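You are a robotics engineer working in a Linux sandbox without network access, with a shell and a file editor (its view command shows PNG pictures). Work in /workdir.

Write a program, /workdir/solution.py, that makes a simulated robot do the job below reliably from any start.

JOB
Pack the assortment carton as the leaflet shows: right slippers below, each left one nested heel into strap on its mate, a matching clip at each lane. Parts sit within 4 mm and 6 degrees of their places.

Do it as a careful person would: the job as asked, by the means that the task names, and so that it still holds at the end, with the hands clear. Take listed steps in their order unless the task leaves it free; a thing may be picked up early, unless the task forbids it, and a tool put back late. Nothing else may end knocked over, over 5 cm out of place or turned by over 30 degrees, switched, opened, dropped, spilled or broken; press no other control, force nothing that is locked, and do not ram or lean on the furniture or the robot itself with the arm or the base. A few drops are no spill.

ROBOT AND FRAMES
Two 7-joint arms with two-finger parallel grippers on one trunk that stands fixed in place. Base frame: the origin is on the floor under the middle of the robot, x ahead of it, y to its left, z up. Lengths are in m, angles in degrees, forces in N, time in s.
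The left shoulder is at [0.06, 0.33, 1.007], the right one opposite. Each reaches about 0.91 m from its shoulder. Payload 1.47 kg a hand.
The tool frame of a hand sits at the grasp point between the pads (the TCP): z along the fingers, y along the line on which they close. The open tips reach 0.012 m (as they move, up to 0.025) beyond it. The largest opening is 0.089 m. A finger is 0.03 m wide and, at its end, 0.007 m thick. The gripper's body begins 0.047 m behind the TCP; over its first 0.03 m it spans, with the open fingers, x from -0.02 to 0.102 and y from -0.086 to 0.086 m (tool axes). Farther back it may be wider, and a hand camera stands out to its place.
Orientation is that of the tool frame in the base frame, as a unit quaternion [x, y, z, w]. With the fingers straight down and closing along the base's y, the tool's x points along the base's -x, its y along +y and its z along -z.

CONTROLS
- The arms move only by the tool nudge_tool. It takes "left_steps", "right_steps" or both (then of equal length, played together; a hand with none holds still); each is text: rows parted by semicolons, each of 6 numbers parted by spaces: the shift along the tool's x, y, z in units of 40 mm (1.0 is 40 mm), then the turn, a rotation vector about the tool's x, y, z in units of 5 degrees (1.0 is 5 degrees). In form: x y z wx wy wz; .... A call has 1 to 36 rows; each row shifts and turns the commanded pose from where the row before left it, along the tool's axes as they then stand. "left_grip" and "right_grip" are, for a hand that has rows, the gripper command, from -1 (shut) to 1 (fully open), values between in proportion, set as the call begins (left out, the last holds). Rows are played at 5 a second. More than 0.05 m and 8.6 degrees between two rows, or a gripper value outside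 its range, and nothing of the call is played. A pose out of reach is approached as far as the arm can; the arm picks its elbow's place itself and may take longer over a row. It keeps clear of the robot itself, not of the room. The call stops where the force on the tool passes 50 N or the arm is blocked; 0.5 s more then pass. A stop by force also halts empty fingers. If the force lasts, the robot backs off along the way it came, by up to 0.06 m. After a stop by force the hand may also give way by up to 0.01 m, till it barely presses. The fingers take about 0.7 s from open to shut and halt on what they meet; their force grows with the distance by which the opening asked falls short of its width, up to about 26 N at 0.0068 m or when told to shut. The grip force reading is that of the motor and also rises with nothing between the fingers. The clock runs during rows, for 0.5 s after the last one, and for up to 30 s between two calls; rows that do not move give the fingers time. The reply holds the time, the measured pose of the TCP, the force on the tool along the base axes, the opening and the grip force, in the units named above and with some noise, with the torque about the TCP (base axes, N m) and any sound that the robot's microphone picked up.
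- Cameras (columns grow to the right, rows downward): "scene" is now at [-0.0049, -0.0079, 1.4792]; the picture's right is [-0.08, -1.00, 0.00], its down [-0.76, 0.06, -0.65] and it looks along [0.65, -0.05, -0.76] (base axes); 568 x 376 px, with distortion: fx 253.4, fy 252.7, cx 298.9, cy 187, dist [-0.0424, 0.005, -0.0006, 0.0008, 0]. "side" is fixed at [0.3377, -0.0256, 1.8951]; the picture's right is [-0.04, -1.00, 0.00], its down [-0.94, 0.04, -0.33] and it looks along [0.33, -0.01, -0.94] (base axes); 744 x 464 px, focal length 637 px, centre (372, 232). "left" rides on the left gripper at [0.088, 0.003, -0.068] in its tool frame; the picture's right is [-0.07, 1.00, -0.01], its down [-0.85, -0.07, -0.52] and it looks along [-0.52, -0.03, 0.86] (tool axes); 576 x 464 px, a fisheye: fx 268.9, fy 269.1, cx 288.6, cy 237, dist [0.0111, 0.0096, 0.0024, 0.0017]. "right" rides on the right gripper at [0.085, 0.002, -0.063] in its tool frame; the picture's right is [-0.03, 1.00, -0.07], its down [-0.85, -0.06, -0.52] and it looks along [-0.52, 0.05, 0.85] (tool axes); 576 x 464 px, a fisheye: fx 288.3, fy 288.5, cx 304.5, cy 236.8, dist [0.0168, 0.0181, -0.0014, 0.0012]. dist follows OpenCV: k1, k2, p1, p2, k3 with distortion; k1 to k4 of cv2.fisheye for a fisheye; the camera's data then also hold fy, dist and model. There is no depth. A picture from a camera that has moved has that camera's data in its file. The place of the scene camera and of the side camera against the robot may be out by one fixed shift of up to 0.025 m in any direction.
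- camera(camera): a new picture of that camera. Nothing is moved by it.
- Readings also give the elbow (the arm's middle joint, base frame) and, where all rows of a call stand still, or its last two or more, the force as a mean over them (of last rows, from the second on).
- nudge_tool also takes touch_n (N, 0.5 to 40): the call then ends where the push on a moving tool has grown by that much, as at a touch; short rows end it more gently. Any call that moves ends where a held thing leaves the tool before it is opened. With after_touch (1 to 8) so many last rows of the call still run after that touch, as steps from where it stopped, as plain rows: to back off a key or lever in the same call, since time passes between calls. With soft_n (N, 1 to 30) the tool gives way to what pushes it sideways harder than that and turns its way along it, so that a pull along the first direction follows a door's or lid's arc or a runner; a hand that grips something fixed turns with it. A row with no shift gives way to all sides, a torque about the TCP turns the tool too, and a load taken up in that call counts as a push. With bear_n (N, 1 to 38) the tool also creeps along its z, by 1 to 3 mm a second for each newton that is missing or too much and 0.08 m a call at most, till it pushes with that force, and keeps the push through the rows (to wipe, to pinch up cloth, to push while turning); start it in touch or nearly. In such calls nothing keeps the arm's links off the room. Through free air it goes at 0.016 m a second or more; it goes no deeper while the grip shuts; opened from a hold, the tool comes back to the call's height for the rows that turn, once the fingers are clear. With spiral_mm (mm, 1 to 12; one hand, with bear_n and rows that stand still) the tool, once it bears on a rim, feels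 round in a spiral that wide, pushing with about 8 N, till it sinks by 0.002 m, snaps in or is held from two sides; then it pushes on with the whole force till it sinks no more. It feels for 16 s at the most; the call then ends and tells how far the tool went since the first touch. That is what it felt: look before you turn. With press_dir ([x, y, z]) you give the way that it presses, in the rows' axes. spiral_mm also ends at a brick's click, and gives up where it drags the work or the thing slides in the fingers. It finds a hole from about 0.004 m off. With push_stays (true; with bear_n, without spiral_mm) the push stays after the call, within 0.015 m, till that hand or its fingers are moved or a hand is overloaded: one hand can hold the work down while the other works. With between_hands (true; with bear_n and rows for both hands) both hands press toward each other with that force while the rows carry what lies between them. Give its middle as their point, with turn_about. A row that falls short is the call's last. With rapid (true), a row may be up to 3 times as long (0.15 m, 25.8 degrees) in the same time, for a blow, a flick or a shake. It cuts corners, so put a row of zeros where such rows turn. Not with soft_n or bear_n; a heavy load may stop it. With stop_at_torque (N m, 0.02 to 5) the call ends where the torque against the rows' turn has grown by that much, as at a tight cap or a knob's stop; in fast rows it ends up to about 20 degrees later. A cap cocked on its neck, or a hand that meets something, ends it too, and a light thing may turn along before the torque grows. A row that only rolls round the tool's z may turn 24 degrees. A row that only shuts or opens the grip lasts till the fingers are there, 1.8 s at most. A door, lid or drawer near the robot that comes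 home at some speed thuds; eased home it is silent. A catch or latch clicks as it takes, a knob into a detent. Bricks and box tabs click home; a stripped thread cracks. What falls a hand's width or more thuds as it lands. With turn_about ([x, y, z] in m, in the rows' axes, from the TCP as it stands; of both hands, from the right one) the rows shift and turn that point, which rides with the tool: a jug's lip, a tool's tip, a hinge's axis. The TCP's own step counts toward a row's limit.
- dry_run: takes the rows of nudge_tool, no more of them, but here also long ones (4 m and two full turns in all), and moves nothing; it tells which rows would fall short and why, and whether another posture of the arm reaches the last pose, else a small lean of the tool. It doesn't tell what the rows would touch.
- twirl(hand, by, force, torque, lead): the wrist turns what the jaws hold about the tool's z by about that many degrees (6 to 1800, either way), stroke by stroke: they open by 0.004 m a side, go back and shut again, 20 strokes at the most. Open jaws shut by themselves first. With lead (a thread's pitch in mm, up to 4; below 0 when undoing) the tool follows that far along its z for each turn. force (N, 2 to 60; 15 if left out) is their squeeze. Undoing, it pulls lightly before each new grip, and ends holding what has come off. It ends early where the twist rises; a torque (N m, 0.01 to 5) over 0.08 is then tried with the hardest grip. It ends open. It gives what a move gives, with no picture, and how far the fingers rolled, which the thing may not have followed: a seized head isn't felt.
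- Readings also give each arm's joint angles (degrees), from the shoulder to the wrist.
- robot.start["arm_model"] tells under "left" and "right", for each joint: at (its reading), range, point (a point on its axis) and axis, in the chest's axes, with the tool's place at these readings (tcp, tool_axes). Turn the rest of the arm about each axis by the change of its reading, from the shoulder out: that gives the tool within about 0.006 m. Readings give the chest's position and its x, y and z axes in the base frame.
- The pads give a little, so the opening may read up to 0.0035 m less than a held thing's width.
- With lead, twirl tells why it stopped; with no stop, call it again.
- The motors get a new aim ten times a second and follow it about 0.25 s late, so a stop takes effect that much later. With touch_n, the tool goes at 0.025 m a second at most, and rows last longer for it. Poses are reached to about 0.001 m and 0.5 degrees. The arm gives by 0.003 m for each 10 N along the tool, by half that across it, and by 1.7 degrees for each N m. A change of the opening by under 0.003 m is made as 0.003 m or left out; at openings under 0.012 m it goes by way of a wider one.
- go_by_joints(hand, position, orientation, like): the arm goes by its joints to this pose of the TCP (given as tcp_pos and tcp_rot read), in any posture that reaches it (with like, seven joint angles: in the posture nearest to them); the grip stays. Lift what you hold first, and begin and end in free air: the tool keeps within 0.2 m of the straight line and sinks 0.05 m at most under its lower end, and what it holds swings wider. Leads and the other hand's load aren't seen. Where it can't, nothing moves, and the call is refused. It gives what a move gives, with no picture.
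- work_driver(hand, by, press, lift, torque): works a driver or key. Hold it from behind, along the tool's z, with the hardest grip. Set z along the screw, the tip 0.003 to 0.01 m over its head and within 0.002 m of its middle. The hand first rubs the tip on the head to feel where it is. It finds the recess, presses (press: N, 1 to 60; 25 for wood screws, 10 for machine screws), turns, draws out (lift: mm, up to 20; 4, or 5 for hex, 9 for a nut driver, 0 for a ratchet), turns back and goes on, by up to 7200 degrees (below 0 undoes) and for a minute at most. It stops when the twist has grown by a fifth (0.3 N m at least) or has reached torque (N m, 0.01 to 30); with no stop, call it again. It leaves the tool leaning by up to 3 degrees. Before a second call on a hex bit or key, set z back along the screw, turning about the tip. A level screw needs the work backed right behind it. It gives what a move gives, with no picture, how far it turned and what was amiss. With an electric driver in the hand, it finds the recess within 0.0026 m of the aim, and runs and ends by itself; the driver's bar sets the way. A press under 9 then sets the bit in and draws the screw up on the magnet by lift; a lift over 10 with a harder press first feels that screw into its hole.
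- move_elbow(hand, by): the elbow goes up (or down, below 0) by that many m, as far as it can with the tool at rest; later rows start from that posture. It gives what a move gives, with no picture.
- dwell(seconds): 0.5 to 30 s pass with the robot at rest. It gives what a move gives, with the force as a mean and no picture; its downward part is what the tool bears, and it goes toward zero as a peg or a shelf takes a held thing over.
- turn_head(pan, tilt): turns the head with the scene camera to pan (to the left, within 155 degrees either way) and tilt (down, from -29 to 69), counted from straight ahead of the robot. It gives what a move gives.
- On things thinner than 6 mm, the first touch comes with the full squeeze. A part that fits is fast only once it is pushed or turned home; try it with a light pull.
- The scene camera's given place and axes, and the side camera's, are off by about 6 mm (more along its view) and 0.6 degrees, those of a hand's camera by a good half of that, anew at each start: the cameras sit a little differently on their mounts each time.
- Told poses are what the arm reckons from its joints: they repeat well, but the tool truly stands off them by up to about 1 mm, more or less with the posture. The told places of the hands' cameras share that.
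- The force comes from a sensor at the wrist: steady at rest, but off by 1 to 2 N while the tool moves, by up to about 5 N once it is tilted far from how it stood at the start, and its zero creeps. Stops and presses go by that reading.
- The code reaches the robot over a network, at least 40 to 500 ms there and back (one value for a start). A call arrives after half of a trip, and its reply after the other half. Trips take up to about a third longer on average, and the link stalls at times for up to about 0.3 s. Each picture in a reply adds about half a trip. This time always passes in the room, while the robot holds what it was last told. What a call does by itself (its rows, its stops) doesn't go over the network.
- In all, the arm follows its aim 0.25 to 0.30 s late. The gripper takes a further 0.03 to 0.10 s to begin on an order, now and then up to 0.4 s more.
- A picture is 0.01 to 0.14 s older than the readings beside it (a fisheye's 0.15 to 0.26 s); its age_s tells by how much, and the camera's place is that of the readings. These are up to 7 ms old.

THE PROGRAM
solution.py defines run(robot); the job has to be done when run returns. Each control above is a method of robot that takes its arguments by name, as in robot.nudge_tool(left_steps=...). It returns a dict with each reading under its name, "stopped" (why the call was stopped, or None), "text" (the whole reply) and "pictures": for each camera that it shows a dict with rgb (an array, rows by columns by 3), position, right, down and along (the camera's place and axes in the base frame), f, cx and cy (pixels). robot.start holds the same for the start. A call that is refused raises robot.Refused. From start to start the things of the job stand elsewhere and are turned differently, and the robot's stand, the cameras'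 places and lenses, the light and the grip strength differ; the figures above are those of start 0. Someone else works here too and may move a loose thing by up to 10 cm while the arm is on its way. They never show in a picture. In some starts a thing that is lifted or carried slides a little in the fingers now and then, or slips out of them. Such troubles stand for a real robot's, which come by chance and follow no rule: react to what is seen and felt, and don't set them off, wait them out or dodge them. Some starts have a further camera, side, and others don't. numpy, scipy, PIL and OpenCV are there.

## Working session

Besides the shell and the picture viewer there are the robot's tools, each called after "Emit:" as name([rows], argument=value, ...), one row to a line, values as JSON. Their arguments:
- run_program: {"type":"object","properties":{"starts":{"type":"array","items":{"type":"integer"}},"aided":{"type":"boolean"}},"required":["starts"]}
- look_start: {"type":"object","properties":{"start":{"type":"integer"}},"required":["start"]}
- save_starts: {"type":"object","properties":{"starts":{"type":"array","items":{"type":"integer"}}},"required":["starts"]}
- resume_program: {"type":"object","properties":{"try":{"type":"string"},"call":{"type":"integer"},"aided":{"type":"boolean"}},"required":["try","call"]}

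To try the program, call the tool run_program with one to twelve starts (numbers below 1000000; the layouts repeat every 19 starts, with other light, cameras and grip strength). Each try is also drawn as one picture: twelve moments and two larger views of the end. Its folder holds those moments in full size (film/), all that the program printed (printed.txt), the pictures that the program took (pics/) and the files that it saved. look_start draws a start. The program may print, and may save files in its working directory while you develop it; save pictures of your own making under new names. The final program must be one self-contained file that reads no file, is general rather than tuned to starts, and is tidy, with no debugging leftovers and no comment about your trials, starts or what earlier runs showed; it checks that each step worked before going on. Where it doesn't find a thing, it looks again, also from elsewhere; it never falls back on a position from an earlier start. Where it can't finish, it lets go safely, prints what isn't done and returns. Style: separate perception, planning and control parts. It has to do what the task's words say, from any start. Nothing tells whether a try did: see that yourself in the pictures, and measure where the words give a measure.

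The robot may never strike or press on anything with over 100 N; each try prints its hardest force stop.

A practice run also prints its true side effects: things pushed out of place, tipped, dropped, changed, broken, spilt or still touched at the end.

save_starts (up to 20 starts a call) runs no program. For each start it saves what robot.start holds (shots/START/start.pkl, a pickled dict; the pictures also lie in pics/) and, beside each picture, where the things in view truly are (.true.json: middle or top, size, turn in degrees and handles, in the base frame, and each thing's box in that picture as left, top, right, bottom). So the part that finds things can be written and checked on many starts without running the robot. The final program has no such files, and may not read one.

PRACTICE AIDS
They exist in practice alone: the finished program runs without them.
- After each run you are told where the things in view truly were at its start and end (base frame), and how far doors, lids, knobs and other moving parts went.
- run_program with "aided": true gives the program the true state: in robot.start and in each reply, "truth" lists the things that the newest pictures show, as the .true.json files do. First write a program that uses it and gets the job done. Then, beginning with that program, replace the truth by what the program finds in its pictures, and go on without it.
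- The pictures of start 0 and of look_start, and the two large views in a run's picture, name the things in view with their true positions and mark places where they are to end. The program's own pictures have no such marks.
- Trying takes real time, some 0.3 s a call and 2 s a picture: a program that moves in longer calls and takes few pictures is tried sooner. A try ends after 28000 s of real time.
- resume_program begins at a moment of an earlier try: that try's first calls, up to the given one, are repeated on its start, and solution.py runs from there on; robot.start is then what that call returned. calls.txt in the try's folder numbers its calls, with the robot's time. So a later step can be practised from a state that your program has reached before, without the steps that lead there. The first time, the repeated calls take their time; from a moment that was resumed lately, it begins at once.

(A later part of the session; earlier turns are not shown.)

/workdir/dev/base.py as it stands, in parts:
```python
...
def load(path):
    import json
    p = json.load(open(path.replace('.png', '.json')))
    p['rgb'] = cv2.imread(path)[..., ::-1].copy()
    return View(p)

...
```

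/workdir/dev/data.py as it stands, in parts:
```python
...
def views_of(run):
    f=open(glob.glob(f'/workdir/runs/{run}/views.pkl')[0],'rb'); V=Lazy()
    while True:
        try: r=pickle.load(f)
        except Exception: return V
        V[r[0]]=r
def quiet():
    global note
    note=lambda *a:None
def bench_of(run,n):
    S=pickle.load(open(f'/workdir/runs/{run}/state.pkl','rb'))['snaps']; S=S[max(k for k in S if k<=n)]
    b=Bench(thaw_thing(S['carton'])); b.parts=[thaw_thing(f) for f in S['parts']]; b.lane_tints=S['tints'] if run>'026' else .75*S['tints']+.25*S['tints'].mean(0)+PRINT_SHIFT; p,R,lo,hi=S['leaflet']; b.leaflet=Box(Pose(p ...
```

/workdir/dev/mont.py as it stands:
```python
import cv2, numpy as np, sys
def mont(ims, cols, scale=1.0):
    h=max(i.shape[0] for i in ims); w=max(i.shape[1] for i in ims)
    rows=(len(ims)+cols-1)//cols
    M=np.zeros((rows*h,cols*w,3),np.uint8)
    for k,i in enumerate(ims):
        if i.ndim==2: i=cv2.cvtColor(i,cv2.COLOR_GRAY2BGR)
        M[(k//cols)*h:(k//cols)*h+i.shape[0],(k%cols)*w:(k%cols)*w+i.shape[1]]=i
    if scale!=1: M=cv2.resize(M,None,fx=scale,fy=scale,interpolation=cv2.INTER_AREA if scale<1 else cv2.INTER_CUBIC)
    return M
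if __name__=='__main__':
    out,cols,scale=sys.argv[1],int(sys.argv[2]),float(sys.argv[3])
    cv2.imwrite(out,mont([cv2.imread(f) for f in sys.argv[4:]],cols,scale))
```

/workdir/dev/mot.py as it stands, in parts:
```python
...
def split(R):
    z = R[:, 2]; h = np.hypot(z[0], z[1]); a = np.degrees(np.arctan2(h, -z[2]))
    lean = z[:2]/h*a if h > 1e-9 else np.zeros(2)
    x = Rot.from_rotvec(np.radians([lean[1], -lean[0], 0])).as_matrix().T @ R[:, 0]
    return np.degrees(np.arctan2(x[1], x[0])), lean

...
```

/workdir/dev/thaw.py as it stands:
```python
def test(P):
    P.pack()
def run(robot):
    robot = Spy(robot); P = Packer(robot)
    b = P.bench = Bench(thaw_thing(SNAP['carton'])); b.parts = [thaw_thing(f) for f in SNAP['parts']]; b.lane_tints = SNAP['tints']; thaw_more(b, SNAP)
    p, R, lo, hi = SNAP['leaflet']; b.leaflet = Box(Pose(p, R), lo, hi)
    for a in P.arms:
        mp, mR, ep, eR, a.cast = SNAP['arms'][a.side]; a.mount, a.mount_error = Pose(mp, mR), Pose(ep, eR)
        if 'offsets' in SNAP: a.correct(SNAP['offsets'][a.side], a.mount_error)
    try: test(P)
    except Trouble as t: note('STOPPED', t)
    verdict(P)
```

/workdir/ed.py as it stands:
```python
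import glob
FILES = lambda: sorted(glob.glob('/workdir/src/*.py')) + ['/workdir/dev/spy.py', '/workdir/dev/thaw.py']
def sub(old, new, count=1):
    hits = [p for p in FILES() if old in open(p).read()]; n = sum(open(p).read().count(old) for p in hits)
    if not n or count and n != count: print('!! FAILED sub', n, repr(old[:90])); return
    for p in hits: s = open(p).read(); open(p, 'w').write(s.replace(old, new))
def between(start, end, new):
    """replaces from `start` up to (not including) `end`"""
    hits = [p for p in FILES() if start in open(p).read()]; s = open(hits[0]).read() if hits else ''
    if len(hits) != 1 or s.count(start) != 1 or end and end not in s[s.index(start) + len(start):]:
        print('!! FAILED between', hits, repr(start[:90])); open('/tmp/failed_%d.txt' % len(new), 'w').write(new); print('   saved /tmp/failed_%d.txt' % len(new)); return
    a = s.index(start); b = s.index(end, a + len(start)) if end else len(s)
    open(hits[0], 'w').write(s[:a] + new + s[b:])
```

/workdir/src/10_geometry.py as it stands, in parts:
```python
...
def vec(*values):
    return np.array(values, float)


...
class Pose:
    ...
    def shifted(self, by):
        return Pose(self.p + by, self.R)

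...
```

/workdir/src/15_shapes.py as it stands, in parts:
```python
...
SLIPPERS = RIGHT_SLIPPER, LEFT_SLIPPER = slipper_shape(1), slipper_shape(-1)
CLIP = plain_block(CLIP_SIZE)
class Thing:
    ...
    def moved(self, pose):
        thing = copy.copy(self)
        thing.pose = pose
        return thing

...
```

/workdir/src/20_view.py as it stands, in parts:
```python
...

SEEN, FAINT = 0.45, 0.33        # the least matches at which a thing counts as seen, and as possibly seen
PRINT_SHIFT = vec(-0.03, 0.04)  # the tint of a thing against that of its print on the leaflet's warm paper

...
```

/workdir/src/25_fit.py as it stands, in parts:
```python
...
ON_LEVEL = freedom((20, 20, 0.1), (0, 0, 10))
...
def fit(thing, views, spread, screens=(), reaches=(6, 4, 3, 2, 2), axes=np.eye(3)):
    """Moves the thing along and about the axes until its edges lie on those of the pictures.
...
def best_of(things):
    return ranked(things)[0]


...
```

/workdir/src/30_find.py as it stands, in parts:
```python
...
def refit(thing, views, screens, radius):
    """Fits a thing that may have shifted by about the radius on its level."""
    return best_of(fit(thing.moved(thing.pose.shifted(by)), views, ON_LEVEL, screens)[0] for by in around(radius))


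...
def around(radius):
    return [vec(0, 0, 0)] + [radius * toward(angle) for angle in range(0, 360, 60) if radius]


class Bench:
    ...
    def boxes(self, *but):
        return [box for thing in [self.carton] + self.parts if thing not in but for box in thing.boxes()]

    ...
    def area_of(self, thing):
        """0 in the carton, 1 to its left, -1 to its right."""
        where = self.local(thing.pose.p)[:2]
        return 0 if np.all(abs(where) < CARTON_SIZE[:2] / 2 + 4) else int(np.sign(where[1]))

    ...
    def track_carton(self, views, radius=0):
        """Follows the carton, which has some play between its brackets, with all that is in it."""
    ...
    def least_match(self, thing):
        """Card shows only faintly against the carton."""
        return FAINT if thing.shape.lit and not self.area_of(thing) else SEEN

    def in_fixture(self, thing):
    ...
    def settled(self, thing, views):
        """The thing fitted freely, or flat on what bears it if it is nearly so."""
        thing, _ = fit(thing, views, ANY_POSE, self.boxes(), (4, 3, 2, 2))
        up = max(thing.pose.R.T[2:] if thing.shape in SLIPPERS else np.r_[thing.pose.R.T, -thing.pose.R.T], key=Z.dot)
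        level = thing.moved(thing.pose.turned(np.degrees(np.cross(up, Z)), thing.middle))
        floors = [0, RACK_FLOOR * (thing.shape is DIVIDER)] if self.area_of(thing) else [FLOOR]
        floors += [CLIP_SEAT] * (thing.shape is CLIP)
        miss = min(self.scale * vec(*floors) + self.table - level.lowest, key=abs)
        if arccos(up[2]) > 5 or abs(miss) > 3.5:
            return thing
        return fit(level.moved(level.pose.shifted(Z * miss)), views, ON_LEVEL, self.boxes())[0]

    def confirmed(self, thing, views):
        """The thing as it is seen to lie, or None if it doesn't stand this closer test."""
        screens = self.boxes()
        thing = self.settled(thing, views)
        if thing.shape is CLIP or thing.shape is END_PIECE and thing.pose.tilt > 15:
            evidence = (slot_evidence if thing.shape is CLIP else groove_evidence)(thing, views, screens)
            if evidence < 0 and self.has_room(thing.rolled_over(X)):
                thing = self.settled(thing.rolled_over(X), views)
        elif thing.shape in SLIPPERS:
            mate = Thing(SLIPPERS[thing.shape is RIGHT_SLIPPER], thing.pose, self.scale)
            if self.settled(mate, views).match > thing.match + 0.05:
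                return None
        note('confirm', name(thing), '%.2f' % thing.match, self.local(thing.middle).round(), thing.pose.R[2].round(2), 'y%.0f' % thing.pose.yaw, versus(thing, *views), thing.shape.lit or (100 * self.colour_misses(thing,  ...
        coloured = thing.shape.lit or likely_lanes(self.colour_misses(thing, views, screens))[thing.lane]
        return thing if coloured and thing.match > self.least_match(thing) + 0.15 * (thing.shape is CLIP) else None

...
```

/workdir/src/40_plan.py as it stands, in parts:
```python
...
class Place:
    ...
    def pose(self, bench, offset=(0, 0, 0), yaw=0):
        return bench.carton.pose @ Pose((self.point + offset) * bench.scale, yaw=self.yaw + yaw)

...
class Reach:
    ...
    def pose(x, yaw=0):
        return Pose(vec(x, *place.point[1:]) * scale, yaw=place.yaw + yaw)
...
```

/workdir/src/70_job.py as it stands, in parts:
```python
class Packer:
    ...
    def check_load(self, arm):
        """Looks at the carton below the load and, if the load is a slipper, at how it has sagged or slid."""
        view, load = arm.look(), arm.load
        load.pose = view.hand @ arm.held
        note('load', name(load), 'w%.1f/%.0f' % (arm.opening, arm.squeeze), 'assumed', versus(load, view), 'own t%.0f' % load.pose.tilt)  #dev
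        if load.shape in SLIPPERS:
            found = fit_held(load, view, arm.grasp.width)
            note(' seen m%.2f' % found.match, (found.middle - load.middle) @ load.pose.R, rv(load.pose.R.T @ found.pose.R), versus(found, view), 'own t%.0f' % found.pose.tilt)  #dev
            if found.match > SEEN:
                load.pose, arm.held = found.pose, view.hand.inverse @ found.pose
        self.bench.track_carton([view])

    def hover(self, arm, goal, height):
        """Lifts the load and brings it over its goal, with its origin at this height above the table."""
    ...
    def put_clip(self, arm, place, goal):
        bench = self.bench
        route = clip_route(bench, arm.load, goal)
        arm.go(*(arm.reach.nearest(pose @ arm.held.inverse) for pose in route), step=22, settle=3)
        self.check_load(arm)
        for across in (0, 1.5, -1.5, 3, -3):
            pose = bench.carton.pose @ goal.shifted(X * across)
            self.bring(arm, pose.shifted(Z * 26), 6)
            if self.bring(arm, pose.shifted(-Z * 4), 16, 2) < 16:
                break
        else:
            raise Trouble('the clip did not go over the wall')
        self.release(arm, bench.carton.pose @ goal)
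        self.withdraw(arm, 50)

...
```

View /workdir/v/a.png

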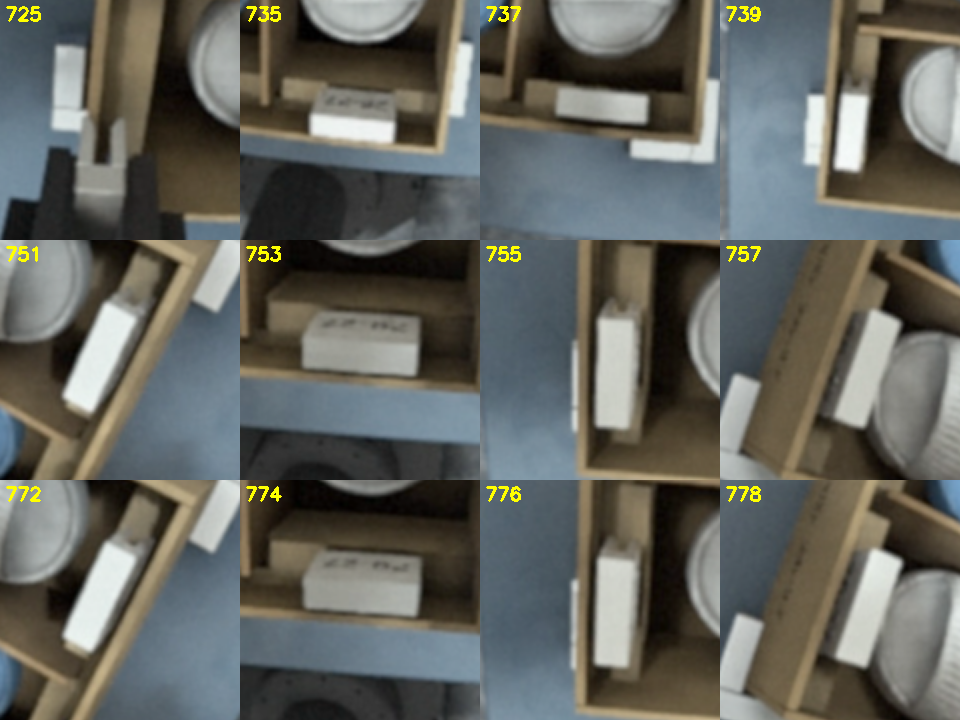

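```bash
cd /workdir; grep " carton " runs/033_start138/log.txt | tail -14; grep -h -A3 "load clip" runs/03[0-3]*/log.txt | grep " carton " | awk '{print $3,$4,$5,$7}' | tr -d '[]' | python -c "
import sys,numpy as np
A=np.array([[float(x) for x in l.split()[:3]] for l in sys.stdin]); print(len(A),np.percentile(A,[0,2,10,50,90,98,100],axis=0).T.round(2))"; grep -h -A3 "load clip" runs/03[0-3]*/log.txt | grep " felt" | tr -d '[]' | awk '{print int($5)}' | sort -n | uniq -c; cat src/40_plan.py
```

```text
481|1029 carton 0.79 [0.4 0.2 -0. ] -0.02
489|1050 carton 0.59 [-1.3 0.9 0. ] -0.08
497|1067 carton 0.84 [0.5 -0.1 0. ] 0.06
505|1087 carton 0.70 [-0.3 -0.5 -0. ] -0.01
513|1104 carton 0.85 [1. 0.4 -0. ] -0.07
543|1198 carton 0.72 [-0. -0.8 0. ] -0.03
551|1214 carton 0.78 [1.1 0.2 0. ] 0.08
584|1323 carton 0.51 [0.3 0. -0. ] -0.01
614|1428 carton 0.52 [0.3 -0.4 -0. ] 0.04
643|1525 carton 0.63 [2.2 -1.5 0. ] 0.00
671|1615 carton 0.00 [0. 0. 0.] 0.00
700|1718 carton 0.21 [-3.5 -2.7 -0. ] -2.63
725|1798 carton 0.69 [1.8 1.9 0. ] -0.09
737|1823 carton 0.71 [-5.4 -0.2 -0. ] -0.43
197 [[ 0.    0.    0.4   0.77  0.87  0.89  0.92]
 [-3.5  -1.92 -0.5   0.    0.7   1.52  3.3 ]
 [-2.7  -1.32 -0.74  0.    0.9  11.19 20.1 ]]
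      1 -20
      1 -6
      5 -5
     13 -4
     56 -3
     11 -2
      2 -1
      1 0
      1 1


# ======================================================================================================
# Planning
# ======================================================================================================

SLIPPER_OFFSET = 32.8  # from the carton's middle, along the lane
SPRING_BACK = vec(1.2, 1.0, 0)  # how a left slipper shifts in the carton as its squeezed strap is let go
MOST_LEAN = 66  # of a hand, off the vertical
NEATLY, WELL_ENOUGH, AS_ASKED, ROUGHLY = (2.3, 3.5), (3.2, 5), (4, 6), (14, 14)  # tolerances: distance and angle


class Place:
    """Where a part belongs, in the carton's frame."""

    def __init__(self, name, shape, lane, point, yaw):
        self.name, self.shape, self.lane = name, shape, lane
        self.point, self.yaw = vec(*point), yaw

    def pose(self, bench, offset=(0, 0, 0), yaw=0):
        return bench.carton.pose @ Pose((self.point + offset) * bench.scale, yaw=self.yaw + yaw)

    def takes(self, part):
        return part.shape is self.shape and part.lane == self.lane

    def error(self, bench, part):
        """How far the part is from this place, and by what angle it is turned."""
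        wanted = part.moved(self.pose(bench))
        angle = min(angle_of(wanted.pose.R.T @ part.pose.R @ turn(Z * yaw)) for yaw in (0, part.shape.period))
        return np.linalg.norm(part.middle - wanted.middle), angle

    def holds(self, bench, part, tolerance):
        return self.takes(part) and np.all(np.less(self.error(bench, part), tolerance))

    def filled(self, bench, tolerance):
        return any(self.holds(bench, part, tolerance) for part in bench.parts)


def packing_list():
    """The leaflet's steps, in their order. Lanes count from the left."""
    end, wall = CARTON_SIZE[0] / 2 - WALL - END_PIECE_SIZE[1] / 2, (WALL - CARTON_SIZE[0]) / 2
    ends = [Place(f'{name} end piece', END_PIECE, None, (k * end, 0, FLOOR), -90 * k)
            for name, k in (('far', 1), ('near', -1))]
    dividers = [Place(f'{name} divider', DIVIDER, None, (0, k * LANE_PITCH, FLOOR), 0)
                for name, k in (('right', -1), ('middle', 0), ('left', 1))]
    rights, lefts, clips = [], [], []
    for lane in range(4):
        y, label = (1.5 - lane) * LANE_PITCH, f'of lane {lane + 1}'
        rights.append(Place(f'right slipper {label}', RIGHT_SLIPPER, lane, (SLIPPER_OFFSET, y, FLOOR), -90))
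        lefts.append(Place(f'left slipper {label}', LEFT_SLIPPER, lane, (-SLIPPER_OFFSET, y, NEST), 90))
        clips.append(Place(f'clip {label}', CLIP, lane, (wall, y, CLIP_SEAT), 90))
    return ends + dividers + rights + lefts + clips


class Reach:
    """What one arm can reach."""

    def __init__(self, sign):
        self.shoulder = vec(60, 330 * sign, 1007)

    def azimuth(self, point):
        return bearing(point - self.shoulder)

    def outward(self, point):
        return unit((point - self.shoulder) * (1, 1, 0))

    def slack(self, pose):
        """How much farther the arm could stretch with its TCP at this pose."""
        wrist = (pose((0, 0, -247)) - self.shoulder) @ pose.R
        return 649 - np.hypot(wrist[2], np.hypot(*wrist[:2]) - 76)

    def twist(self, pose):
        """How far the hand's camera side is turned from pointing away from the shoulder."""
        return wrap(heading_and_lean(pose.R)[0] - self.azimuth(pose.p))

    def posture(self, pose):
        """With the elbow up: how far the wrist would be from the shoulder, and how far it would be bent and rolled."""
        fingers, forearm = pose.R[:, 2], self.outward(pose.p)
        for _ in range(2):
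            wrist = pose((0, 0, -247)) - 76 * unit(forearm - fingers * (forearm @ fingers)) - self.shoulder
            length, side = np.linalg.norm(wrist), toward(bearing(wrist) + 90)
            forearm = turn(side * (12.8 + arccos((351 ** 2 + length ** 2 - 298 ** 2) / (702 * length)))) @ unit(wrist)
        return length, 90 - arccos(fingers @ turn(side * 90) @ forearm), abs(bearing(forearm @ pose.R))

    def cramped(self, pose):
        """Whether the arm would be folded too far, or the wrist straight or at its stop."""
        length, bend, roll = self.posture(pose)
        return length < 330 or bend < 5 or roll > 165

    def covers(self, pose, slack=6):
        return (self.slack(pose) > slack and pose.tilt > 180 - MOST_LEAN and abs(self.twist(pose)) < 142
                and not self.cramped(pose))

    def strain(self, pose):
        _, bend, roll = self.posture(pose)
        return (max(0, abs(self.twist(pose)) - 90) / 10 + max(0, 20 - self.slack(pose)) / 4
                + max(0, 25 - bend) * (roll > 120))

    def eased(self, pose):
        """The pose, leaning outward by a few degrees if the arm can't quite reach it."""
        for _ in range(12):
            if self.slack(pose) > 3:
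                break
            pose = pose.turned(np.cross(self.outward(pose.p), Z) / 2)
        return pose

    def nearest(self, pose):
        """The pose, drawn toward the shoulder as far as is needed."""
        for _ in range(150):
            if self.slack(pose) > 4:
                break
            pose = pose.shifted(-2 * self.outward(pose.p))
        return pose


Grasp = collections.namedtuple('Grasp', 'local lean entry width shut cost')
Grasp.__doc__ = """A way to hold a part: the hand's pose in the part's frame, and the openings at which the fingers
enter, touch and hold."""

Span = collections.namedtuple('Span', 'middle floor entry width shut')
STRAP_SPAN = Span(STRAP_MIDDLE, FOOTBED - 1, 62, 52, 40.5)  # from the strap's rear edge to its front edge
TOE_SPAN = Span(39, 1.5, 86, 76.5, 63)                      # from the strap's rear edge to the toe

SLIPPER_PINCHES = ((X, (0, 12, 9), 60, 50), (X, (0, -52, 9), 50, 40), (X, (0, 48, 9), 56, 46),
                   (Z, (0, -50, 8.5), 17, 9), (Z, (0, 18, 21), 42, 31))
PINCHES = {  # the line along which the fingers close, the point between them, where they touch and hold
    END_PIECE: [(Z, (along, 0, 23), 46, 0) for along in (0, -45, 45, -95, 95, -125, 125)],
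    DIVIDER: [(Z, (along, 0, 28.5), 57, 0) for along in (0, -45, 45, -85, 85, -110, 110)],
    RIGHT_SLIPPER: SLIPPER_PINCHES,
    LEFT_SLIPPER: SLIPPER_PINCHES,
    CLIP: ((X, (0, 0, 20.5), 32, 0), (X, (0, 0, 6), 32, 0), (Y, (0, 0, 12.5), 10, 0), (Z, (0, 0, 12.5), 25, 0))}


def plate_grasps(part):
    """Across the thickness of an end piece, a divider or a clip, leaning along its length."""
    _, width, height = part.shape.size * part.scale
    for heading, lean in itertools.product((0, 180), range(0, 31 if part.shape is END_PIECE else 51, 5)):
        rise = 15 * sin(lean)
        if part.shape is END_PIECE:
            options = [(along, height - depth, lean + abs(along) + 28 - depth)
                       for along in (0, -25, 25) for depth in (28, 23, 18)]
        elif part.shape is DIVIDER:
            options = [(along + 5, height - depth, abs(lean - 20) - along + 25 - depth)
                       for along in (0, -20, -40) for depth in (25, 20)]
        else:
            options = [(rise * 0.6 - back, max(height - depth, 4 + rise), lean + 2 * (15 - depth + back))
                       for depth in (15, 10) for back in (0, 8)]
        for along, level, cost in options:
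            local = Pose(yaw=heading) @ at_tips(vec(along, 0, level), hand_rotation(0, (lean, 0)), width)
            yield Grasp(local, lean, max(width + 9, 15), width, 0, cost)


def lengthwise_grasp(part, span, heading, lean, pitch, skew=0, inset=11):
    """Along a slipper, leaning sideways.

    The strap is soft and slopes: it takes a moderate squeeze, by fingers that are pitched toward the heel.
    """
    middle, floor, entry, width, shut = vec(*span) * part.scale
    slant = -1 if part.shape is RIGHT_SLIPPER else 1
    R = turn(Z * (slant + skew)) @ turn(-X * pitch) @ turn(Z * heading) @ hand_rotation(0, (lean, 0))
    tips = vec(inset * min(1, lean / 25) * cos(heading), middle - 0.15 * pitch,
               floor + 15 * sin(lean) + entry / 2 * abs(sin(pitch)))
    cost = lean + (13 - pitch) ** 2 / 4 + abs(skew) - inset + 11
    return Grasp(at_tips(tips, R, width - 4), lean, min(entry + 0.9 * abs(skew), WIDE), width, shut, cost)


def grasps_for(part, span=STRAP_SPAN, pitches=(13, 10, 7)):
    if part.shape in SLIPPERS:
        return [lengthwise_grasp(part, span, *way) for way in itertools.product((0, 180), range(0, 46, 5), pitches)]
    return list(plate_grasps(part))


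def pinches_for(bench, part):
    """Grasps from all sides that are open to a hand, however the part lies."""
    play = 12 if part.shape in SLIPPERS else 8
    floor = bench.table + FLOOR * (bench.area_of(part) == 0) + min(1, part.shape.size.min() / 2 - 1.4)
    asides = (0, 7, -7, 11, -11, 13.5, -13.5) if part.shape is CLIP else (0,)
    for (axis, point, width, shut), angle, sign, aside in itertools.product(
            PINCHES[part.shape], range(0, 360, 15), (-1, 1), asides):
        fingers = turn(axis * angle) @ np.roll(axis, 1)
        R = np.c_[np.cross(sign * axis, fingers), sign * axis, fingers]
        slopes, tips, width = part.pose.R[2] @ R, vec(*point) * part.scale + aside * R[:, 0], width * part.scale
        lean = arccos(-slopes[2])
        if lean < MOST_LEAN:
            room = (part.pose(tips)[2] - abs(slopes[:2]) @ (15, width / 2 + 10) - floor) / cos(lean)
            for depth in {min(room, most) for most in (8, 3) if room > -1}:
                local = at_tips(tips + depth * fingers, R, width)
                if hand_gap(part.pose @ local, width + play, part.boxes()) > 0:
                    cost = lean / 2 + abs(aside) + 2 * (8 - depth) + np.hypot(*point[:2]) / 5
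                    yield Grasp(local, lean, width + play, width, shut * part.scale, cost)


@functools.lru_cache
def hand_balls(opening):
    """The middles and radii of balls that fill the hand, its camera and the wrist, in the tool's frame."""
    balls, others = [], [Box(Pose(), (32, -25, -110), (104, 25, -46)), Box(Pose(), (-42, -42, -240), (42, 42, -130))]
    for box in hand_boxes(Pose(), opening) + others:
        axes = [np.linspace(a, b, min(8, int((b - a) / 5) + 2)) for a, b in zip(box.low, box.high)]
        middles = box.pose(list(itertools.product(*axes)))
        balls.append((middles, -box.distance(middles)))
    return [np.concatenate(part) for part in zip(*balls)]


def hand_gap(hand, opening, boxes, ceiling=np.inf):
    """The gap between the hand and the nearest of the boxes, all of which are well below the ceiling."""
    middles, radii = hand_balls(round(opening))
    middles = hand(middles)
    low = middles[:, 2] < ceiling
    return min([(box.distance(middles[low]) - radii[low]).min(initial=99) for box in boxes], default=99)


def clearance(bench, hand, opening, *but):
    """The gap between the hand and whatever is nearest, leaving out the things named."""
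    near = [box for box in bench.boxes(*but) + bench.fixtures if box.distance(hand.p) < 220]
    table = Box(Pose(), (0, -2000, 0), (2000, 2000, bench.table))
    return min(hand_gap(hand, opening, [table, bench.leaflet]), hand_gap(hand, opening, near, bench.table + 125))


def between_tips(hand, opening, boxes):
    """Whether one of the boxes stands between the fingertips."""
    left, right = hand([[(x, side * opening / 2, finger_reach(opening)) for x in (-15, 15)] for side in (-1, 1)])
    return any(box.hides(corner, right, -0.5).any() for box in boxes for corner in left)


def clear_grasps(bench, part, grasps, least_gap=0):
    return [grasp for grasp in grasps if clearance(bench, part.pose @ grasp.local, grasp.entry, part) > least_gap]


def hand_cost(bench, arm, hand, opening, part):
    """How awkward it is for the arm to have its hand at this pose."""
    gap = clearance(bench, hand, opening, part) if arm.reach.covers(hand) else -np.inf
    astride = part.shape is CLIP and opening < CLIP_SIZE[2]
    if gap < -3 or not astride and between_tips(hand, opening, bench.walls(part)):
        return np.inf
    failures = sum(np.linalg.norm(pose.p - hand.p) < 4 and angle_of(pose.R.T @ hand.R) < 7 for pose in bench.blocked)
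    return arm.reach.strain(hand) + 15 * max(0, 3 - gap) + 40 * max(0, -gap) + 40 * failures


Carry = collections.namedtuple('Carry', 'cost arm grasp goal onward', defaults=[None])


def best_carry(bench, arms, part, grasps, goals, lift=75, start=None, limit=np.inf):
    """The best way for an arm to take the part to one of the goals, or None.

    A goal is a cost and a pose in the carton's frame. The part is taken where it is, or else at `start`.
    """
    best, goals = None, sorted(goals, key=lambda goal: goal[0])
    for arm, grasp in sorted(itertools.product(arms, grasps), key=lambda way: way[1].cost):
        if not goals or grasp.cost + goals[0][0] >= limit:
            break
        taking = grasp.cost + hand_cost(bench, arm, (start or part.pose) @ grasp.local, grasp.entry, part)
        for cost, goal in goals:
            if taking + cost >= limit:
                break
            hand = bench.carton.pose @ goal @ grasp.local
            if arm.reach.covers(hand.shifted(Z * lift), 4):
                total = taking + cost + hand_cost(bench, arm, hand, grasp.entry, part)
                if total < limit:
                    best, limit = Carry(total, arm, grasp, goal), total
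    return best


def toe_up(pose, angle):
    """A slipper's pose, tipped about its heel."""
    return pose.turned(pose.R[:, 0] * angle, pose(-Y * 70))


def landings(place, scale):
    """The poses at which the hand may let go of the part for this place; the rest of the way it is pushed."""
    def pose(x, yaw=0):
        return Pose(vec(x, *place.point[1:]) * scale, yaw=place.yaw + yaw)
    if place.shape is END_PIECE:
        return [(abs(place.point[0] - x) / 5 + (abs(place.yaw + skew) > 90), pose(x, skew))
                for x in range(-55, 40, 15) for skew in (-25, 25)]
    if place.shape is RIGHT_SLIPPER:
        return [(cost + angle, toe_up(pose(x), angle)) for cost, x in ((0, -20), (2, -30), (6, -38))
                for angle in (0, 4, 8)]
    return [(0, pose(place.point[0], yaw)) for yaw in range(0, 360, place.shape.period)]


def clip_route(bench, clip, goal):
    """A clip goes round the carton and low along the top of its wall, so that it can't fall in among the slippers."""
    side, height = bench.area_of(clip), bench.table + goal.p[2] + CLIP_SIZE[2] + 7
    corner = Pose((goal.p[0], side * (CARTON_SIZE[1] * bench.scale / 2 + 12), 0), goal.R)
    route = [clip.pose] + [bench.carton.pose @ pose for pose in [corner] * abs(side) + [goal]]
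    return [pose.shifted(Z * (height - pose.p[2])) for pose in route]


def seats(bench, part, place):
    """The goal for a part that is nearly in its place. A right slipper is only brought in line with it."""
    yaw = part.shape.period * round(wrap(part.pose.yaw - place.pose(bench).yaw) / part.shape.period)
    along = min(0, (bench.local(part.pose.p) - place.point)[0]) * (part.shape is RIGHT_SLIPPER)
    aside = -0.7 * SPRING_BACK[1] * (part.shape is LEFT_SLIPPER)
    return [(0, bench.carton.pose.inverse @ place.pose(bench, (along, aside, 0), yaw))]


def in_line(bench, part, place):
    """Whether the part stands on the carton's floor, turned as it should be and off its place only lengthwise."""
    _, aside, above = bench.local(part.pose.p) - place.point
    return abs(aside) < 12 and abs(above) < 4 and place.error(bench, part)[1] < 15


def wants_pull(bench, part, place):
    """Whether a right slipper is too far along its lane for a push to steer it into its place."""
    along, aside, _ = bench.local(part.pose.p) - place.point
    only_short = along < 0 and abs(aside) < 1.5 and place.error(bench, part)[1] < 3
    return part.shape is RIGHT_SLIPPER and in_line(bench, part, place) and along > -25 and not only_short


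def wants_push(bench, part, place):
    """Whether a push along the carton is what the part needs."""
    steerable = abs(bench.local(part.pose.p) - place.point)[1] < 6.5 and place.error(bench, part)[1] < 8.5
    return in_line(bench, part, place) and (part.shape is END_PIECE or part.shape is RIGHT_SLIPPER and steerable)


def sole_gap(bench, part, pose, others):
    """The gap between a slipper's sole at this pose and the other things."""
    rim = pose(part.shape.plan[0][::3] * (1, 1, 0.2) * bench.scale)
    sole = np.concatenate([rim * (1 - t) + rim.mean(0) * t for t in (0, 0.4, 0.8)])
    return min([box.distance(sole).min() for other in others if other is not part for box in other.boxes()], default=99)


def resting_places(bench, part):
    """Where a slipper can wait for another grip: across the tops of two dividers."""
    goals, slippers = [], [other for other in bench.parts if other.shape in SLIPPERS and not bench.area_of(other)]
    for x, side, yaw, skew in itertools.product((-60, -25, 5, 25), (-1, 1), (0, 180), (0, -20, 20)):
        centre = vec(x, side * LANE_PITCH / 2, FLOOR + DIVIDER_SIZE[2]) * bench.scale
        goal = Pose(centre, yaw=yaw + skew) @ Pose(-6 * Y)
        if sole_gap(bench, part, bench.carton.pose @ goal, slippers) > 5:
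            goals.append((abs(skew) / 2 + (x + 60) / 20, goal))
    return goals


def direct_carry(bench, arms, part, place, start=None):
    """Only a nearly upright hand has room to lay a slipper into its lane."""
    grasps = [grasp for grasp in grasps_for(part) if grasp.lean <= 15 or part.shape not in SLIPPERS]
    limit = 50 if part.shape in SLIPPERS else np.inf
    return best_carry(bench, arms, part, grasps, landings(place, bench.scale), start=start, limit=limit)


def staging_carry(bench, arms, part, place):
    """Lays a slipper where it can be taken anew for a direct carry."""
    rests = []
    for cost, goal in resting_places(bench, part):
        onward = direct_carry(bench, arms, part, place, bench.carton.pose @ goal)
        if onward:
            rests.append((cost + 2 * onward.cost, goal))
    by_strap = [grasp._replace(cost=1.5 * grasp.cost) for grasp in grasps_for(part)]
    return best_carry(bench, arms, part, grasps_for(part, TOE_SPAN) + by_strap, rests, limit=115)


def free_spots(bench, part):
    """A few spots on the table that have room round them and lie well within reach, each with its cost."""
    spots = np.array([spot + by for spot in bench.spots for by in around(25)])
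    room = np.min([box.distance(spots + Z * 8) for box in bench.boxes(part) + bench.fixtures], axis=0)
    costs = np.maximum(0, 100 - room) / 2 + abs(bench.local(spots)[:, 0] + 40) / 5
    for _ in range(4):
        best = np.argmin(costs)
        yield costs[best], spots[best]
        costs = costs + 1000 * (np.linalg.norm(spots - spots[best], axis=1) < 60)


def righting_carry(bench, arms, part, least_gap):
    """Takes a part that lies awkwardly to a free spot, and leaves it as nearly upright as the grasp allows."""
    tips = [(150, 90 * X)]
    if part.shape in SLIPPERS:
        tips = [(25, 20 * X), (60, 40 * X), (110, 60 * X), (30, 25 * Y), (70, 50 * Y), (200, 90 * Y)]
    tips = [(0, np.eye(3)), (300, part.pose.R)] + [(cost, turn(sign * tip)) for cost, tip in tips for sign in (-1, 1)]
    goals, boxes = [], bench.boxes(part) + bench.fixtures
    for (spot_cost, spot), yaw, (cost, tip) in itertools.product(free_spots(bench, part), range(0, 360, 30), tips):
        tipped = part.moved(Pose(R=turn(Z * yaw) @ tip))
        laid = part.moved(tipped.pose.shifted(spot - np.r_[tipped.middle[:2], tipped.lowest]))
        if min(box.distance(laid.spine).min() for box in boxes) > np.median(part.shape.size) / 2 + 8:
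            top_away = 40 * laid.pose.R[0, 2] * (part.shape is CLIP)
            unchanged = max(0, 90 - angle_of(laid.pose.R.T @ part.pose.R)) * (cost >= 150)
            goals.append((spot_cost + cost + top_away + unchanged, bench.carton.pose.inverse @ laid.pose))
    grasps = [*pinches_for(bench, part), *grasps_for(part), *grasps_for(part, TOE_SPAN) * (part.shape in SLIPPERS)]
    return best_carry(bench, arms, part, clear_grasps(bench, part, grasps, least_gap), goals, 60)


def press_points(part):
    """Points on top of the part by which it can be drawn along."""
    if part.shape in SLIPPERS and part.pose.tilt < 30:
        return [part.at(0, y, FOOTBED) for y in (-50, -18, 62)] + [part.at(*STRAP[1][3])]
    plumbs = part.spine[np.s_[30:31] if part.shape is CLIP else np.s_[::15], None] + np.outer(range(40, -1, -1), Z)
    return [plumb[np.argmin(np.maximum(0, np.min([box.distance(plumb) for box in part.boxes()], axis=0)))]
            for plumb in plumbs]


def presses_for(part):
    """Ways to set a corner of the shut fingers on the part, best low down."""
    for point, heading, lean in itertools.product(press_points(part), range(-90, 91, 15), (0, 20, 35, 45, 55, 62)):
        R = turn(Z * heading) @ hand_rotation(0, (lean, 0))
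        hand = at_tips(point + Z + R[:, 0] * 15 * (lean > 0), R, 0)
        cost = lean / 2 + abs(heading) / 10 + (point[2] - part.lowest) + np.linalg.norm(point - part.middle) / 10
        cost += 5 * max(0, -4 - hand_gap(hand, 0, part.boxes()))
        yield Grasp(part.pose.inverse @ hand, lean, 0, 0, 0, cost)


def awkwardness(bench, arms, part, grasps, pose):
    """The mean cost of the first few grasps that would be open with the part at this pose."""
    costs = (grasp.cost + hand_cost(bench, arm, pose @ grasp.local, grasp.entry, part)
             for grasp in grasps for arm in arms)
    return np.mean([*itertools.islice((cost for cost in costs if cost < 120), 4), 300, 300, 300, 300][:4])


def raking_carry(bench, arms, part, grasps):
    """Shut fingers press on a part that is hemmed in or far off, and draw it to where these grasps are open."""
    boxes, grasps, goals = bench.boxes(part) + bench.fixtures, sorted(grasps, key=lambda grasp: grasp.cost), []
    half = np.median(part.shape.size) / 2

    def gaps(thing):
        return np.minimum([box.distance(thing.spine).min() for box in boxes], half)
    for length, way, swing in itertools.product((15, 35, 60, 90), range(0, 360, 30), (0, -25, 25)):
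        stages = [part.moved(part.pose.turned(Z * swing * share, part.middle).shifted(length * share * toward(way)))
                  for share in (0.25, 0.5, 0.75, 1)]
        crowding, end = np.max(gaps(part) - np.min([gaps(stage) for stage in stages], axis=0)), stages[-1]
        walled = any(box.hides(part.spine[::15], end.spine[::15], -1).any() for box in bench.walls(part))
        if crowding < 20 and not walled and (not bench.area_of(end) or bench.on_table(end.middle)):
            room = min(box.distance(end.spine).min() for box in bench.boxes(part)) - half
            cost = (awkwardness(bench, arms, part, grasps, end.pose) * (1.4 - min(room, 30) / 75) + 4 * crowding
                    + abs(swing) + length / 10 + abs(bench.local(end.middle)[0] + 20) / 3)
            goals.append((cost, bench.carton.pose.inverse @ end.pose))
    return best_carry(bench, arms, part, list(presses_for(part)), goals, 0)


def hands_apart(*grasps):
    """Whether two hands can hold a part at once with these grasps."""
    return all(hand_gap(a.local, a.entry, hand_boxes(b.local, b.entry)) > 18 for a, b in itertools.permutations(grasps))


def handover_carry(bench, arms, part, place):
    """One hand takes a lying plate by its edges and holds out its top to the other, which takes it by its faces."""
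    best, pinches = None, clear_grasps(bench, part, pinches_for(bench, part))
    for (giver, taker), out, yaw, roll in itertools.product(itertools.permutations(arms), (0, 50), range(0, 360, 15),
                                                            (-45, 45)):
        pose = Pose((620 + out, out * giver.sign, bench.table + 130), turn(Z * yaw) @ turn(X * roll))
        onward = pose.R[1, 2] * taker.sign > 0.45 and direct_carry(bench, [taker], part, place, pose)
        if onward:
            grasps = [grasp for grasp in pinches if hands_apart(grasp, onward.grasp)]
            carry = best_carry(bench, [giver], part, grasps, [(onward.cost, bench.carton.pose.inverse @ pose)], 0,
                               limit=best.cost if best else np.inf)
            best = carry._replace(onward=onward) if carry else best
    return best
```

```bash
cd /workdir; grep -h -B1 " at \[" runs/03[0-3]*/log.txt | grep "track clip" | awk '{print $4}' | sort -n | head -12 | tr '\n' ' '; echo; grep -h "track clip" runs/03[0-3]*/log.txt | awk '{print $4}' | sort -n | uniq -c | head -24 | tr '\n' ' ' | tr -s ' '; echo;  grep "track clip-[a-z]* 0.[45]" runs/03[0-3]*/log.txt | cut -c6-20,29-120; grep -h "put_clip" runs/03[0-3]*/log.txt | sed 's/.* cost \([0-9]*\) .*/\1/' | sort -n | tail -14 | tr '\n' ' '
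```

```text
0.55 0.73 0.73 0.74 0.77 0.77 0.77 0.78 0.79 0.79 0.79 0.80 
 1 0.14 1 0.22 2 0.33 1 0.39 1 0.45 1 0.51 1 0.55 2 0.57 4 0.59 2 0.60 2 0.61 1 0.62 4 0.63 2 0.64 5 0.65 7 0.66 5 0.67 4 0.68 2 0.69 2 0.70 7 0.71 12 0.72 10 0.73 9 0.74 
030_start117/lo1|1089 track clip-blue 0.59 [-0.1 0.2 0. ] t0 T[-0.9 0.6 0.4] y0.4 t0
030_start117/lo7|1580 track clip-blue 0.59 [-0.9 -0.1 0. ] t0 T[-0.4 0.4 0.4] y0.4 t0
031_start129/lo9|2209 track clip-blue 0.45 [4.5 3.1 -11.8] t5 T[-43.2 471.5 34.4] y-1.5 t0
032_start107/lo9|1807 track clip-green 0.59 [0.1 0.1 -0. ] t0 T[-0.5 -0.9 0.3] y3.1 t0
032_start107/lo9|1807 track clip-white 0.57 [0.1 0.4 -0. ] t0 -
032_start107/lo70|2678 track clip-white 0.57 [-0.2 -0.5 0. ] t0 -
032_start107/lo28|3458 track clip-white 0.51 [-0.1 7.2 -0.4] t102 -
033_start138/lo7|1823 track clip-white 0.55 [2. -0.9 1.3] t4 -
033_start138/lo9|1829 track clip-white 0.59 [-0.8 -3.1 -0.2] t4 -
10 18 18 20 27 27 31 37 37 37 38 86 126 205 
```

```bash
cd /workdir; python - <<'E'
import sys; sys.path.insert(0,'/workdir')
from ed import *
sub('''SEEN, FAINT = 0.45, 0.33        # the least matches at which a thing counts as seen, and as possibly seen
PRINT_SHIFT = vec(-0.03, 0.04)  # the tint''','''SURE, SEEN, FAINT = 0.6, 0.45, 0.33  # the least matches at which a thing counts as surely, well and possibly seen
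PRINT_SHIFT = vec(-0.03, 0.04)       # the tint''')
sub('''        """Card shows only faintly against the carton."""
        return FAINT if thing.shape.lit and not self.area_of(thing) else SEEN
''','''        """In the carton, card shows only faintly, and much looks like a clip."""
        return SEEN if self.area_of(thing) or thing.shape in SLIPPERS else FAINT if thing.shape.lit else SURE
''')
sub("thing.match > self.least_match(thing) + 0.15 * (thing.shape is CLIP) else None","thing.match > (SURE if thing.shape is CLIP else self.least_match(thing)) else None")
sub('''        return fit(level.moved(level.pose.shifted(Z * miss)), views, ON_LEVEL, self.boxes())[0]
''','''        level, _ = fit(level.moved(level.pose.shifted(Z * miss)), views, ON_LEVEL, self.boxes())
        return level if level.match > thing.match - 0.12 else thing
''')
sub('''                load.pose, arm.held = found.pose, view.hand.inverse @ found.pose
        self.bench.track_carton([view])
''','''                load.pose, arm.held = found.pose, view.hand.inverse @ found.pose
        if not self.bench.area_of(load):
            self.bench.track_carton([view], 2)
''')
sub("pose.shifted(-Z * 4), 16, 2) < 16:","pose.shifted(-Z * 4), 16, 2) < 9:")
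sub("for across in (0, 1.5, -1.5, 3, -3):","for across in (0, 2, -2, 4, -4):")
sub("    limit = 50 if part.shape in SLIPPERS else np.inf\n","    limit = 50 if part.shape in SLIPPERS else 100 if part.shape is CLIP else np.inf\n")
E
cat > dev/t30.py <<'E'
"""carton tracking from the load view: radius 0 against 2"""
from data import *
import re
quiet(); R=[]
for d in sorted(glob.glob('/workdir/runs/033*')):
    run=d.split('/')[-1]; V=views_of(run); L=open(d+'/log.txt').read()
    for n,nm in re.findall(r'(\d+)\|\d+ load (\S+)',L):
        n=int(n); b=bench_of(run,n); v=V[n]
        if b.area_of(v.load): continue
        scr=b.boxes(b.carton)+v.load.boxes(); t0=time.time()
        a,c=refit(b.carton,[v],scr,0),refit(b.carton,[v],scr,2); R.append(time.time()-t0)
        if np.linalg.norm(a.pose.p-c.pose.p)>.5 or np.linalg.norm(c.pose.p-b.carton.pose.p)>2.5: print(run,n,nm,'%.2f %.2f'%(a.match,c.match),a.pose.p-b.carton.pose.p,c.pose.p-b.carton.pose.p)
print(len(R),np.mean(R))
E
cd dev; python t30.py
```

```text
033_start136 88 piece 0.39 0.42 [-0.  -0.1 -0. ] [ 0.1  1.5 -0. ]
033_start138 725 clip-white 0.69 0.86 [1.8 1.6 0. ] [-3.1  1.4 -0. ]
033_start142 232 right-green 0.77 0.77 [-2.7 -0.8 -0. ] [-2.7 -0.8 -0. ]
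033_start142 328 right-white 0.85 0.85 [ 2.4  0.1 -0. ] [ 4.1  0.  -0. ]
033_start145 302 right-green 0.79 0.79 [ 4.  -0.3  0. ] [ 4.  -0.3  0. ]
033_start145 359 right-blue 0.86 0.86 [ 2.5 -0.4  0.2] [ 2.5 -0.4  0.2]
033_start145 421 right-white 0.78 0.78 [-1.1  0.9  0. ] [-2.9  0.8  0. ]
033_start145 441 right-white 0.86 0.86 [ 3.8 -0.1  0.1] [ 3.8 -0.1  0.1]
033_start145 476 left-pink 0.58 0.64 [-3.5 -3.5 -0. ] [-4.1 -2.7 -0. ]
033_start145 761 left-white 0.67 0.67 [-0.1 -2.9  0. ] [-0.1 -2.9  0. ]
033_start145 871 left-pink 0.65 0.65 [-1.2 -2.6  0. ] [-1.2 -2.6  0. ]
033_start145 944 clip-blue 0.69 0.69 [ 1.7 -3.4  0. ] [ 1.7 -3.4  0. ]
033_start145 972 clip-white 0.85 0.85 [ 1.6 -1.9  0. ] [ 1.6 -1.9  0. ]
033_start145 1154 left-pink 0.61 0.61 [-1.5 -2.  -0. ] [-1.5 -2.  -0. ]
228 0.1592888351072345
```

```bash
cd /workdir; python - <<'E'
import sys; sys.path.insert(0,'/workdir')
from ed import *
sub('''    return best_of(fit(thing.moved(thing.pose.shifted(by)), views, ON_LEVEL, screens)[0] for by in around(radius))
''','''    fits = [fit(thing.moved(thing.pose.shifted(by)), views, ON_LEVEL, screens)[0] for by in around(radius)]
    return max(fits, key=lambda found: found.match - 0.004 * np.linalg.norm(found.middle - thing.middle))
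''')
E
cd dev; python t30.py | grep -v start145; cat finals.py; python finals.py '033*'
```

```text
033_start136 88 piece 0.39 0.42 [-0.  -0.1 -0. ] [ 0.1  1.5 -0. ]
033_start138 725 clip-white 0.69 0.86 [1.8 1.6 0. ] [-3.1  1.4 -0. ]
033_start142 232 right-green 0.77 0.77 [-2.7 -0.8 -0. ] [-2.7 -0.8 -0. ]
033_start142 328 right-white 0.85 0.85 [ 2.4  0.1 -0. ] [ 0.3  0.1 -0. ]
228 0.16247384171736867
"""final true errors in the true carton frame (from end pieces and dividers)"""
from data import *
import re
R=collections.defaultdict(list)
for d in sorted(sum((glob.glob('/workdir/runs/'+a) for a in sys.argv[1:]),[])):
    run=d.split('/')[-1]; L=open(d+'/log.txt').read()
    if 'packed' not in open(d+'/printed.txt').read(): continue
    V=views_of(run); T={}
    for k in sorted(V)[-4:]:
        for t in V.truth(k): T[t['name'],tuple(np.round(t['centre'][:2],1)) if 'small' not in t['name'] and 'clip' not in t['name'] else 0,round(t['centre'][1]*14) if 'divider' in t['name'] else 0]=t
    T=list(T.values()); b=bench_of(run,10**6)
    E=[t for t in T if 'piece' in t['name']]; D=[t for t in T if 'divider' in t['name']]
    if len(E)!=2 or len(D)!=3: print(run,'skip',len(E),len(D)); continue
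    c=np.mean([t['centre'] for t in E+D],0)*1e3; E.sort(key=lambda t:t['centre'][0])
    yaw=np.mean([bearing(np.subtract(E[1]['centre'],E[0]['centre']))]*3+[wrap(t['yaw'],90) for t in E+D])
    F=Pose((c[0],c[1],E[0]['centre'][2]*1e3-27*b.scale),yaw=yaw)
    for t in T:
        k='right' if 'right-foot' in t['name'] else 'left' if 'left-foot' in t['name'] else 'clip' if 'clip' in t['name'] else None
        if not k: continue
        lane=[i for i,c in enumerate(COL) if c in t['name']][0]
        w=vec({'right':31.4,'left':-31.4,'clip':-138.4}[k],(1.5-lane)*73.4,{'right':27,'left':44,'clip':65}[k])*b.scale
        e=F.inverse(vec(*t['centre'])*1e3)-w; R[k].append((*e,np.linalg.norm(e),wrap(t['yaw']-yaw+90,180),t['tilt'],int(run[9:])*10+lane))
for k,r in R.items():
    r=np.array(r); print(k,len(r),'mean',r[:,:6].mean(0),'sd',r[:,:6].std(0),'min',r[:,:6].min(0),'max',r[:,:6].max(0)); print('  worst d',r[np.argsort(-r[:,3])[:4]][:,[0,1,3,6]].round(1).tolist(),'yaw',r[np.argsort(-abs(r[:,4]))[:5]][:,[4,6]].round(1).tolist())
right 36 mean [ 0.1 -0.5  0.   1.5  0.8  0. ] sd [1.2 1.1 0.  0.8 1.  0. ] min [-2.4 -3.1 -0.   0.4 -1.1  0. ] max [3.  1.9 0.  3.6 3.8 0. ]
  worst d [[1.9, -3.1, 3.6, 1360.0], [3.0, 0.7, 3.0, 1353.0], [0.6, -2.8, 2.9, 1372.0], [-2.4, -1.6, 2.8, 1370.0]] yaw [[3.8, 1410.0], [3.0, 1431.0], [2.6, 191.0], [2.3, 1390.0], [1.9, 1441.0]]
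left 36 mean [-0.6  0.1  0.   1.6 -0.9  0.1] sd [0.9 1.2 0.5 0.6 1.  0.3] min [-2.4 -2.3 -0.8  0.5 -3.   0. ] max [1.3 2.6 0.5 2.9 0.9 1. ]
  worst d [[-1.4, 2.4, 2.9, 1443.0], [-0.7, 2.6, 2.7, 1421.0], [-2.4, 0.4, 2.6, 1370.0], [-1.0, -2.3, 2.5, 1350.0]] yaw [[-3.0, 1431.0], [-2.7, 1390.0], [-2.7, 1392.0], [-2.0, 1372.0], [-2.0, 1373.0]]
clip 27 mean [-0.5 -0.1 -0.1  1.1  0.1  0. ] sd [0.4 0.8 0.4 0.4 0.4 0. ] min [-1.1 -1.7 -0.5  0.4 -0.7  0. ] max [0.6 1.5 1.  1.9 0.9 0. ]
  worst d [[-0.8, 1.5, 1.9, 1440.0], [0.1, -1.7, 1.8, 1350.0], [-0.4, 1.5, 1.6, 1391.0], [-0.9, -1.2, 1.6, 1371.0]] yaw [[0.9, 1442.0], [0.9, 1440.0], [0.9, 1441.0], [-0.7, 1392.0], [-0.7, 1390.0]]
```

```bash
cd /workdir; for s in 135 136 144; do grep -A17 VERDICT runs/033_start$s/log.txt | grep -E "d(2\.[5-9]|3\.)"; done; grep -A28 "== inspect" runs/033_start135/log.txt | tail -29 | grep "track\|carton" | cut -c1-100; grep " at \[\| mate " runs/033_start135/log.txt | tail -22 | cut -c1-50 | tr '\n' ';'
```

```text
   right-white [3.4 1.8 -0.4] d3.8 a1.2
   right-pink [1.8 -2. 0.2] d2.7 a0.3
   left-white [3. -0.7 -0.6] d3.2 a0.3
   right-blue [2.2 -2.5 -0.9] d3.4 a0.5
598|1305 carton 0.88 [-0.3 0.2 -0.1] 0.03
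598|1305 track right-blue 0.70 [-0.3 -0.2 -0. ] t0 T[1.2 -1.3 -0.2] y0.0 t0
598|1305 track clip-blue 0.82 [0.2 -0.2 -0. ] t0 T[-1.3 0.2 -0.6] y-0.6 t0
598|1305 track clip-white 0.86 [0.3 -0.1 -0. ] t0 -
598|1305 track right-white 0.71 [0.3 -0.3 -0. ] t0 T[-0.4 -0.7 -0.2] y0.2 t0
598|1305 track left-blue 0.71 [0.2 -0.1 -0. ] t0 T[-0.6 -0.4 0.2] y-0.3 t0
598|1305 track left-white 0.77 [-0. 0.1 -0. ] t0 T[-0.2 -1.3 0.2] y-0.6 t0
604|1318 carton 0.87 [-0.7 -1.2 0.1] -0.08
604|1318 track right-green 0.67 [-0.3 0.3 -0. ] t0 T[0.7 -1.2 -0.4] y-0.4 t0
604|1318 track right-pink 0.66 [0.1 0. -0. ] t0 T[0.4 -1.4 -0.4] y-0.5 t0
604|1318 track left-pink 0.73 [0. 0. -0.] t0 T[-0.2 -1.5 0. ] y-0.3 t0
604|1318 track left-green 0.69 [0.1 0. -0. ] t0 T[0.2 -1.6 0.1] y-0.6 t0
604|1318 track clip-pink 0.84 [-0.2 0. -0. ] t0 T[-0.7 -0.3 -0.7] y0.3 t0
604|1318 track clip-green 0.81 [-0.2 -0.3 0. ] t0 T[-0. 0.3 -0.7] y0.4 t0
212|434 at [0.5 1.4 -0. ] 1.1;231|475 at [-65.5 2.8 -0. ] 2.0;247|497 at [0.2 0.7 -0. ] -0.1;266|538 at [-52.3 2.2 -0. ] 0.8;282|559 at [0.4 -0.2 -0. ] 1.0;322|679 at [-91.3 65.3 57. ] 87.9;340|717 at [-52.6 1.6 -0. ] 0.1;356|738 at [0.7 1.5 -0. ] -0.1;380|787 mate [0.6 1.2 -17. ] 1.4;380|787 at [-0.6 -1.2 -0. ] 0.4;403|833 mate [-0.4 0.8 -17. ] -0.1;403|833 at [-1.1 1.7 -0. ] -0.3;453|966 mate [0.2 0. -17. ] 0.9;453|966 at [0.9 -0.6 -0. ] -1.4;495|1083 mate [0.5 1.2 -17. ] 0.1;495|1083 at [41. 64.6 40. ] -88.8;519|1134 mate [2.2 0.3 -17. ] 0.7;519|1134 at [-0.7 -0.7 -0. ] -1.5;546|1192 at [0. -0.2 0. ] 0.9;561|1227 at [0.3 0.2 -0. ] 0.5;579|1267 at [-0.1 0. 0. ] 0.2;594|1300 at [0.4 -0.2 0. ] 0.2;
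```

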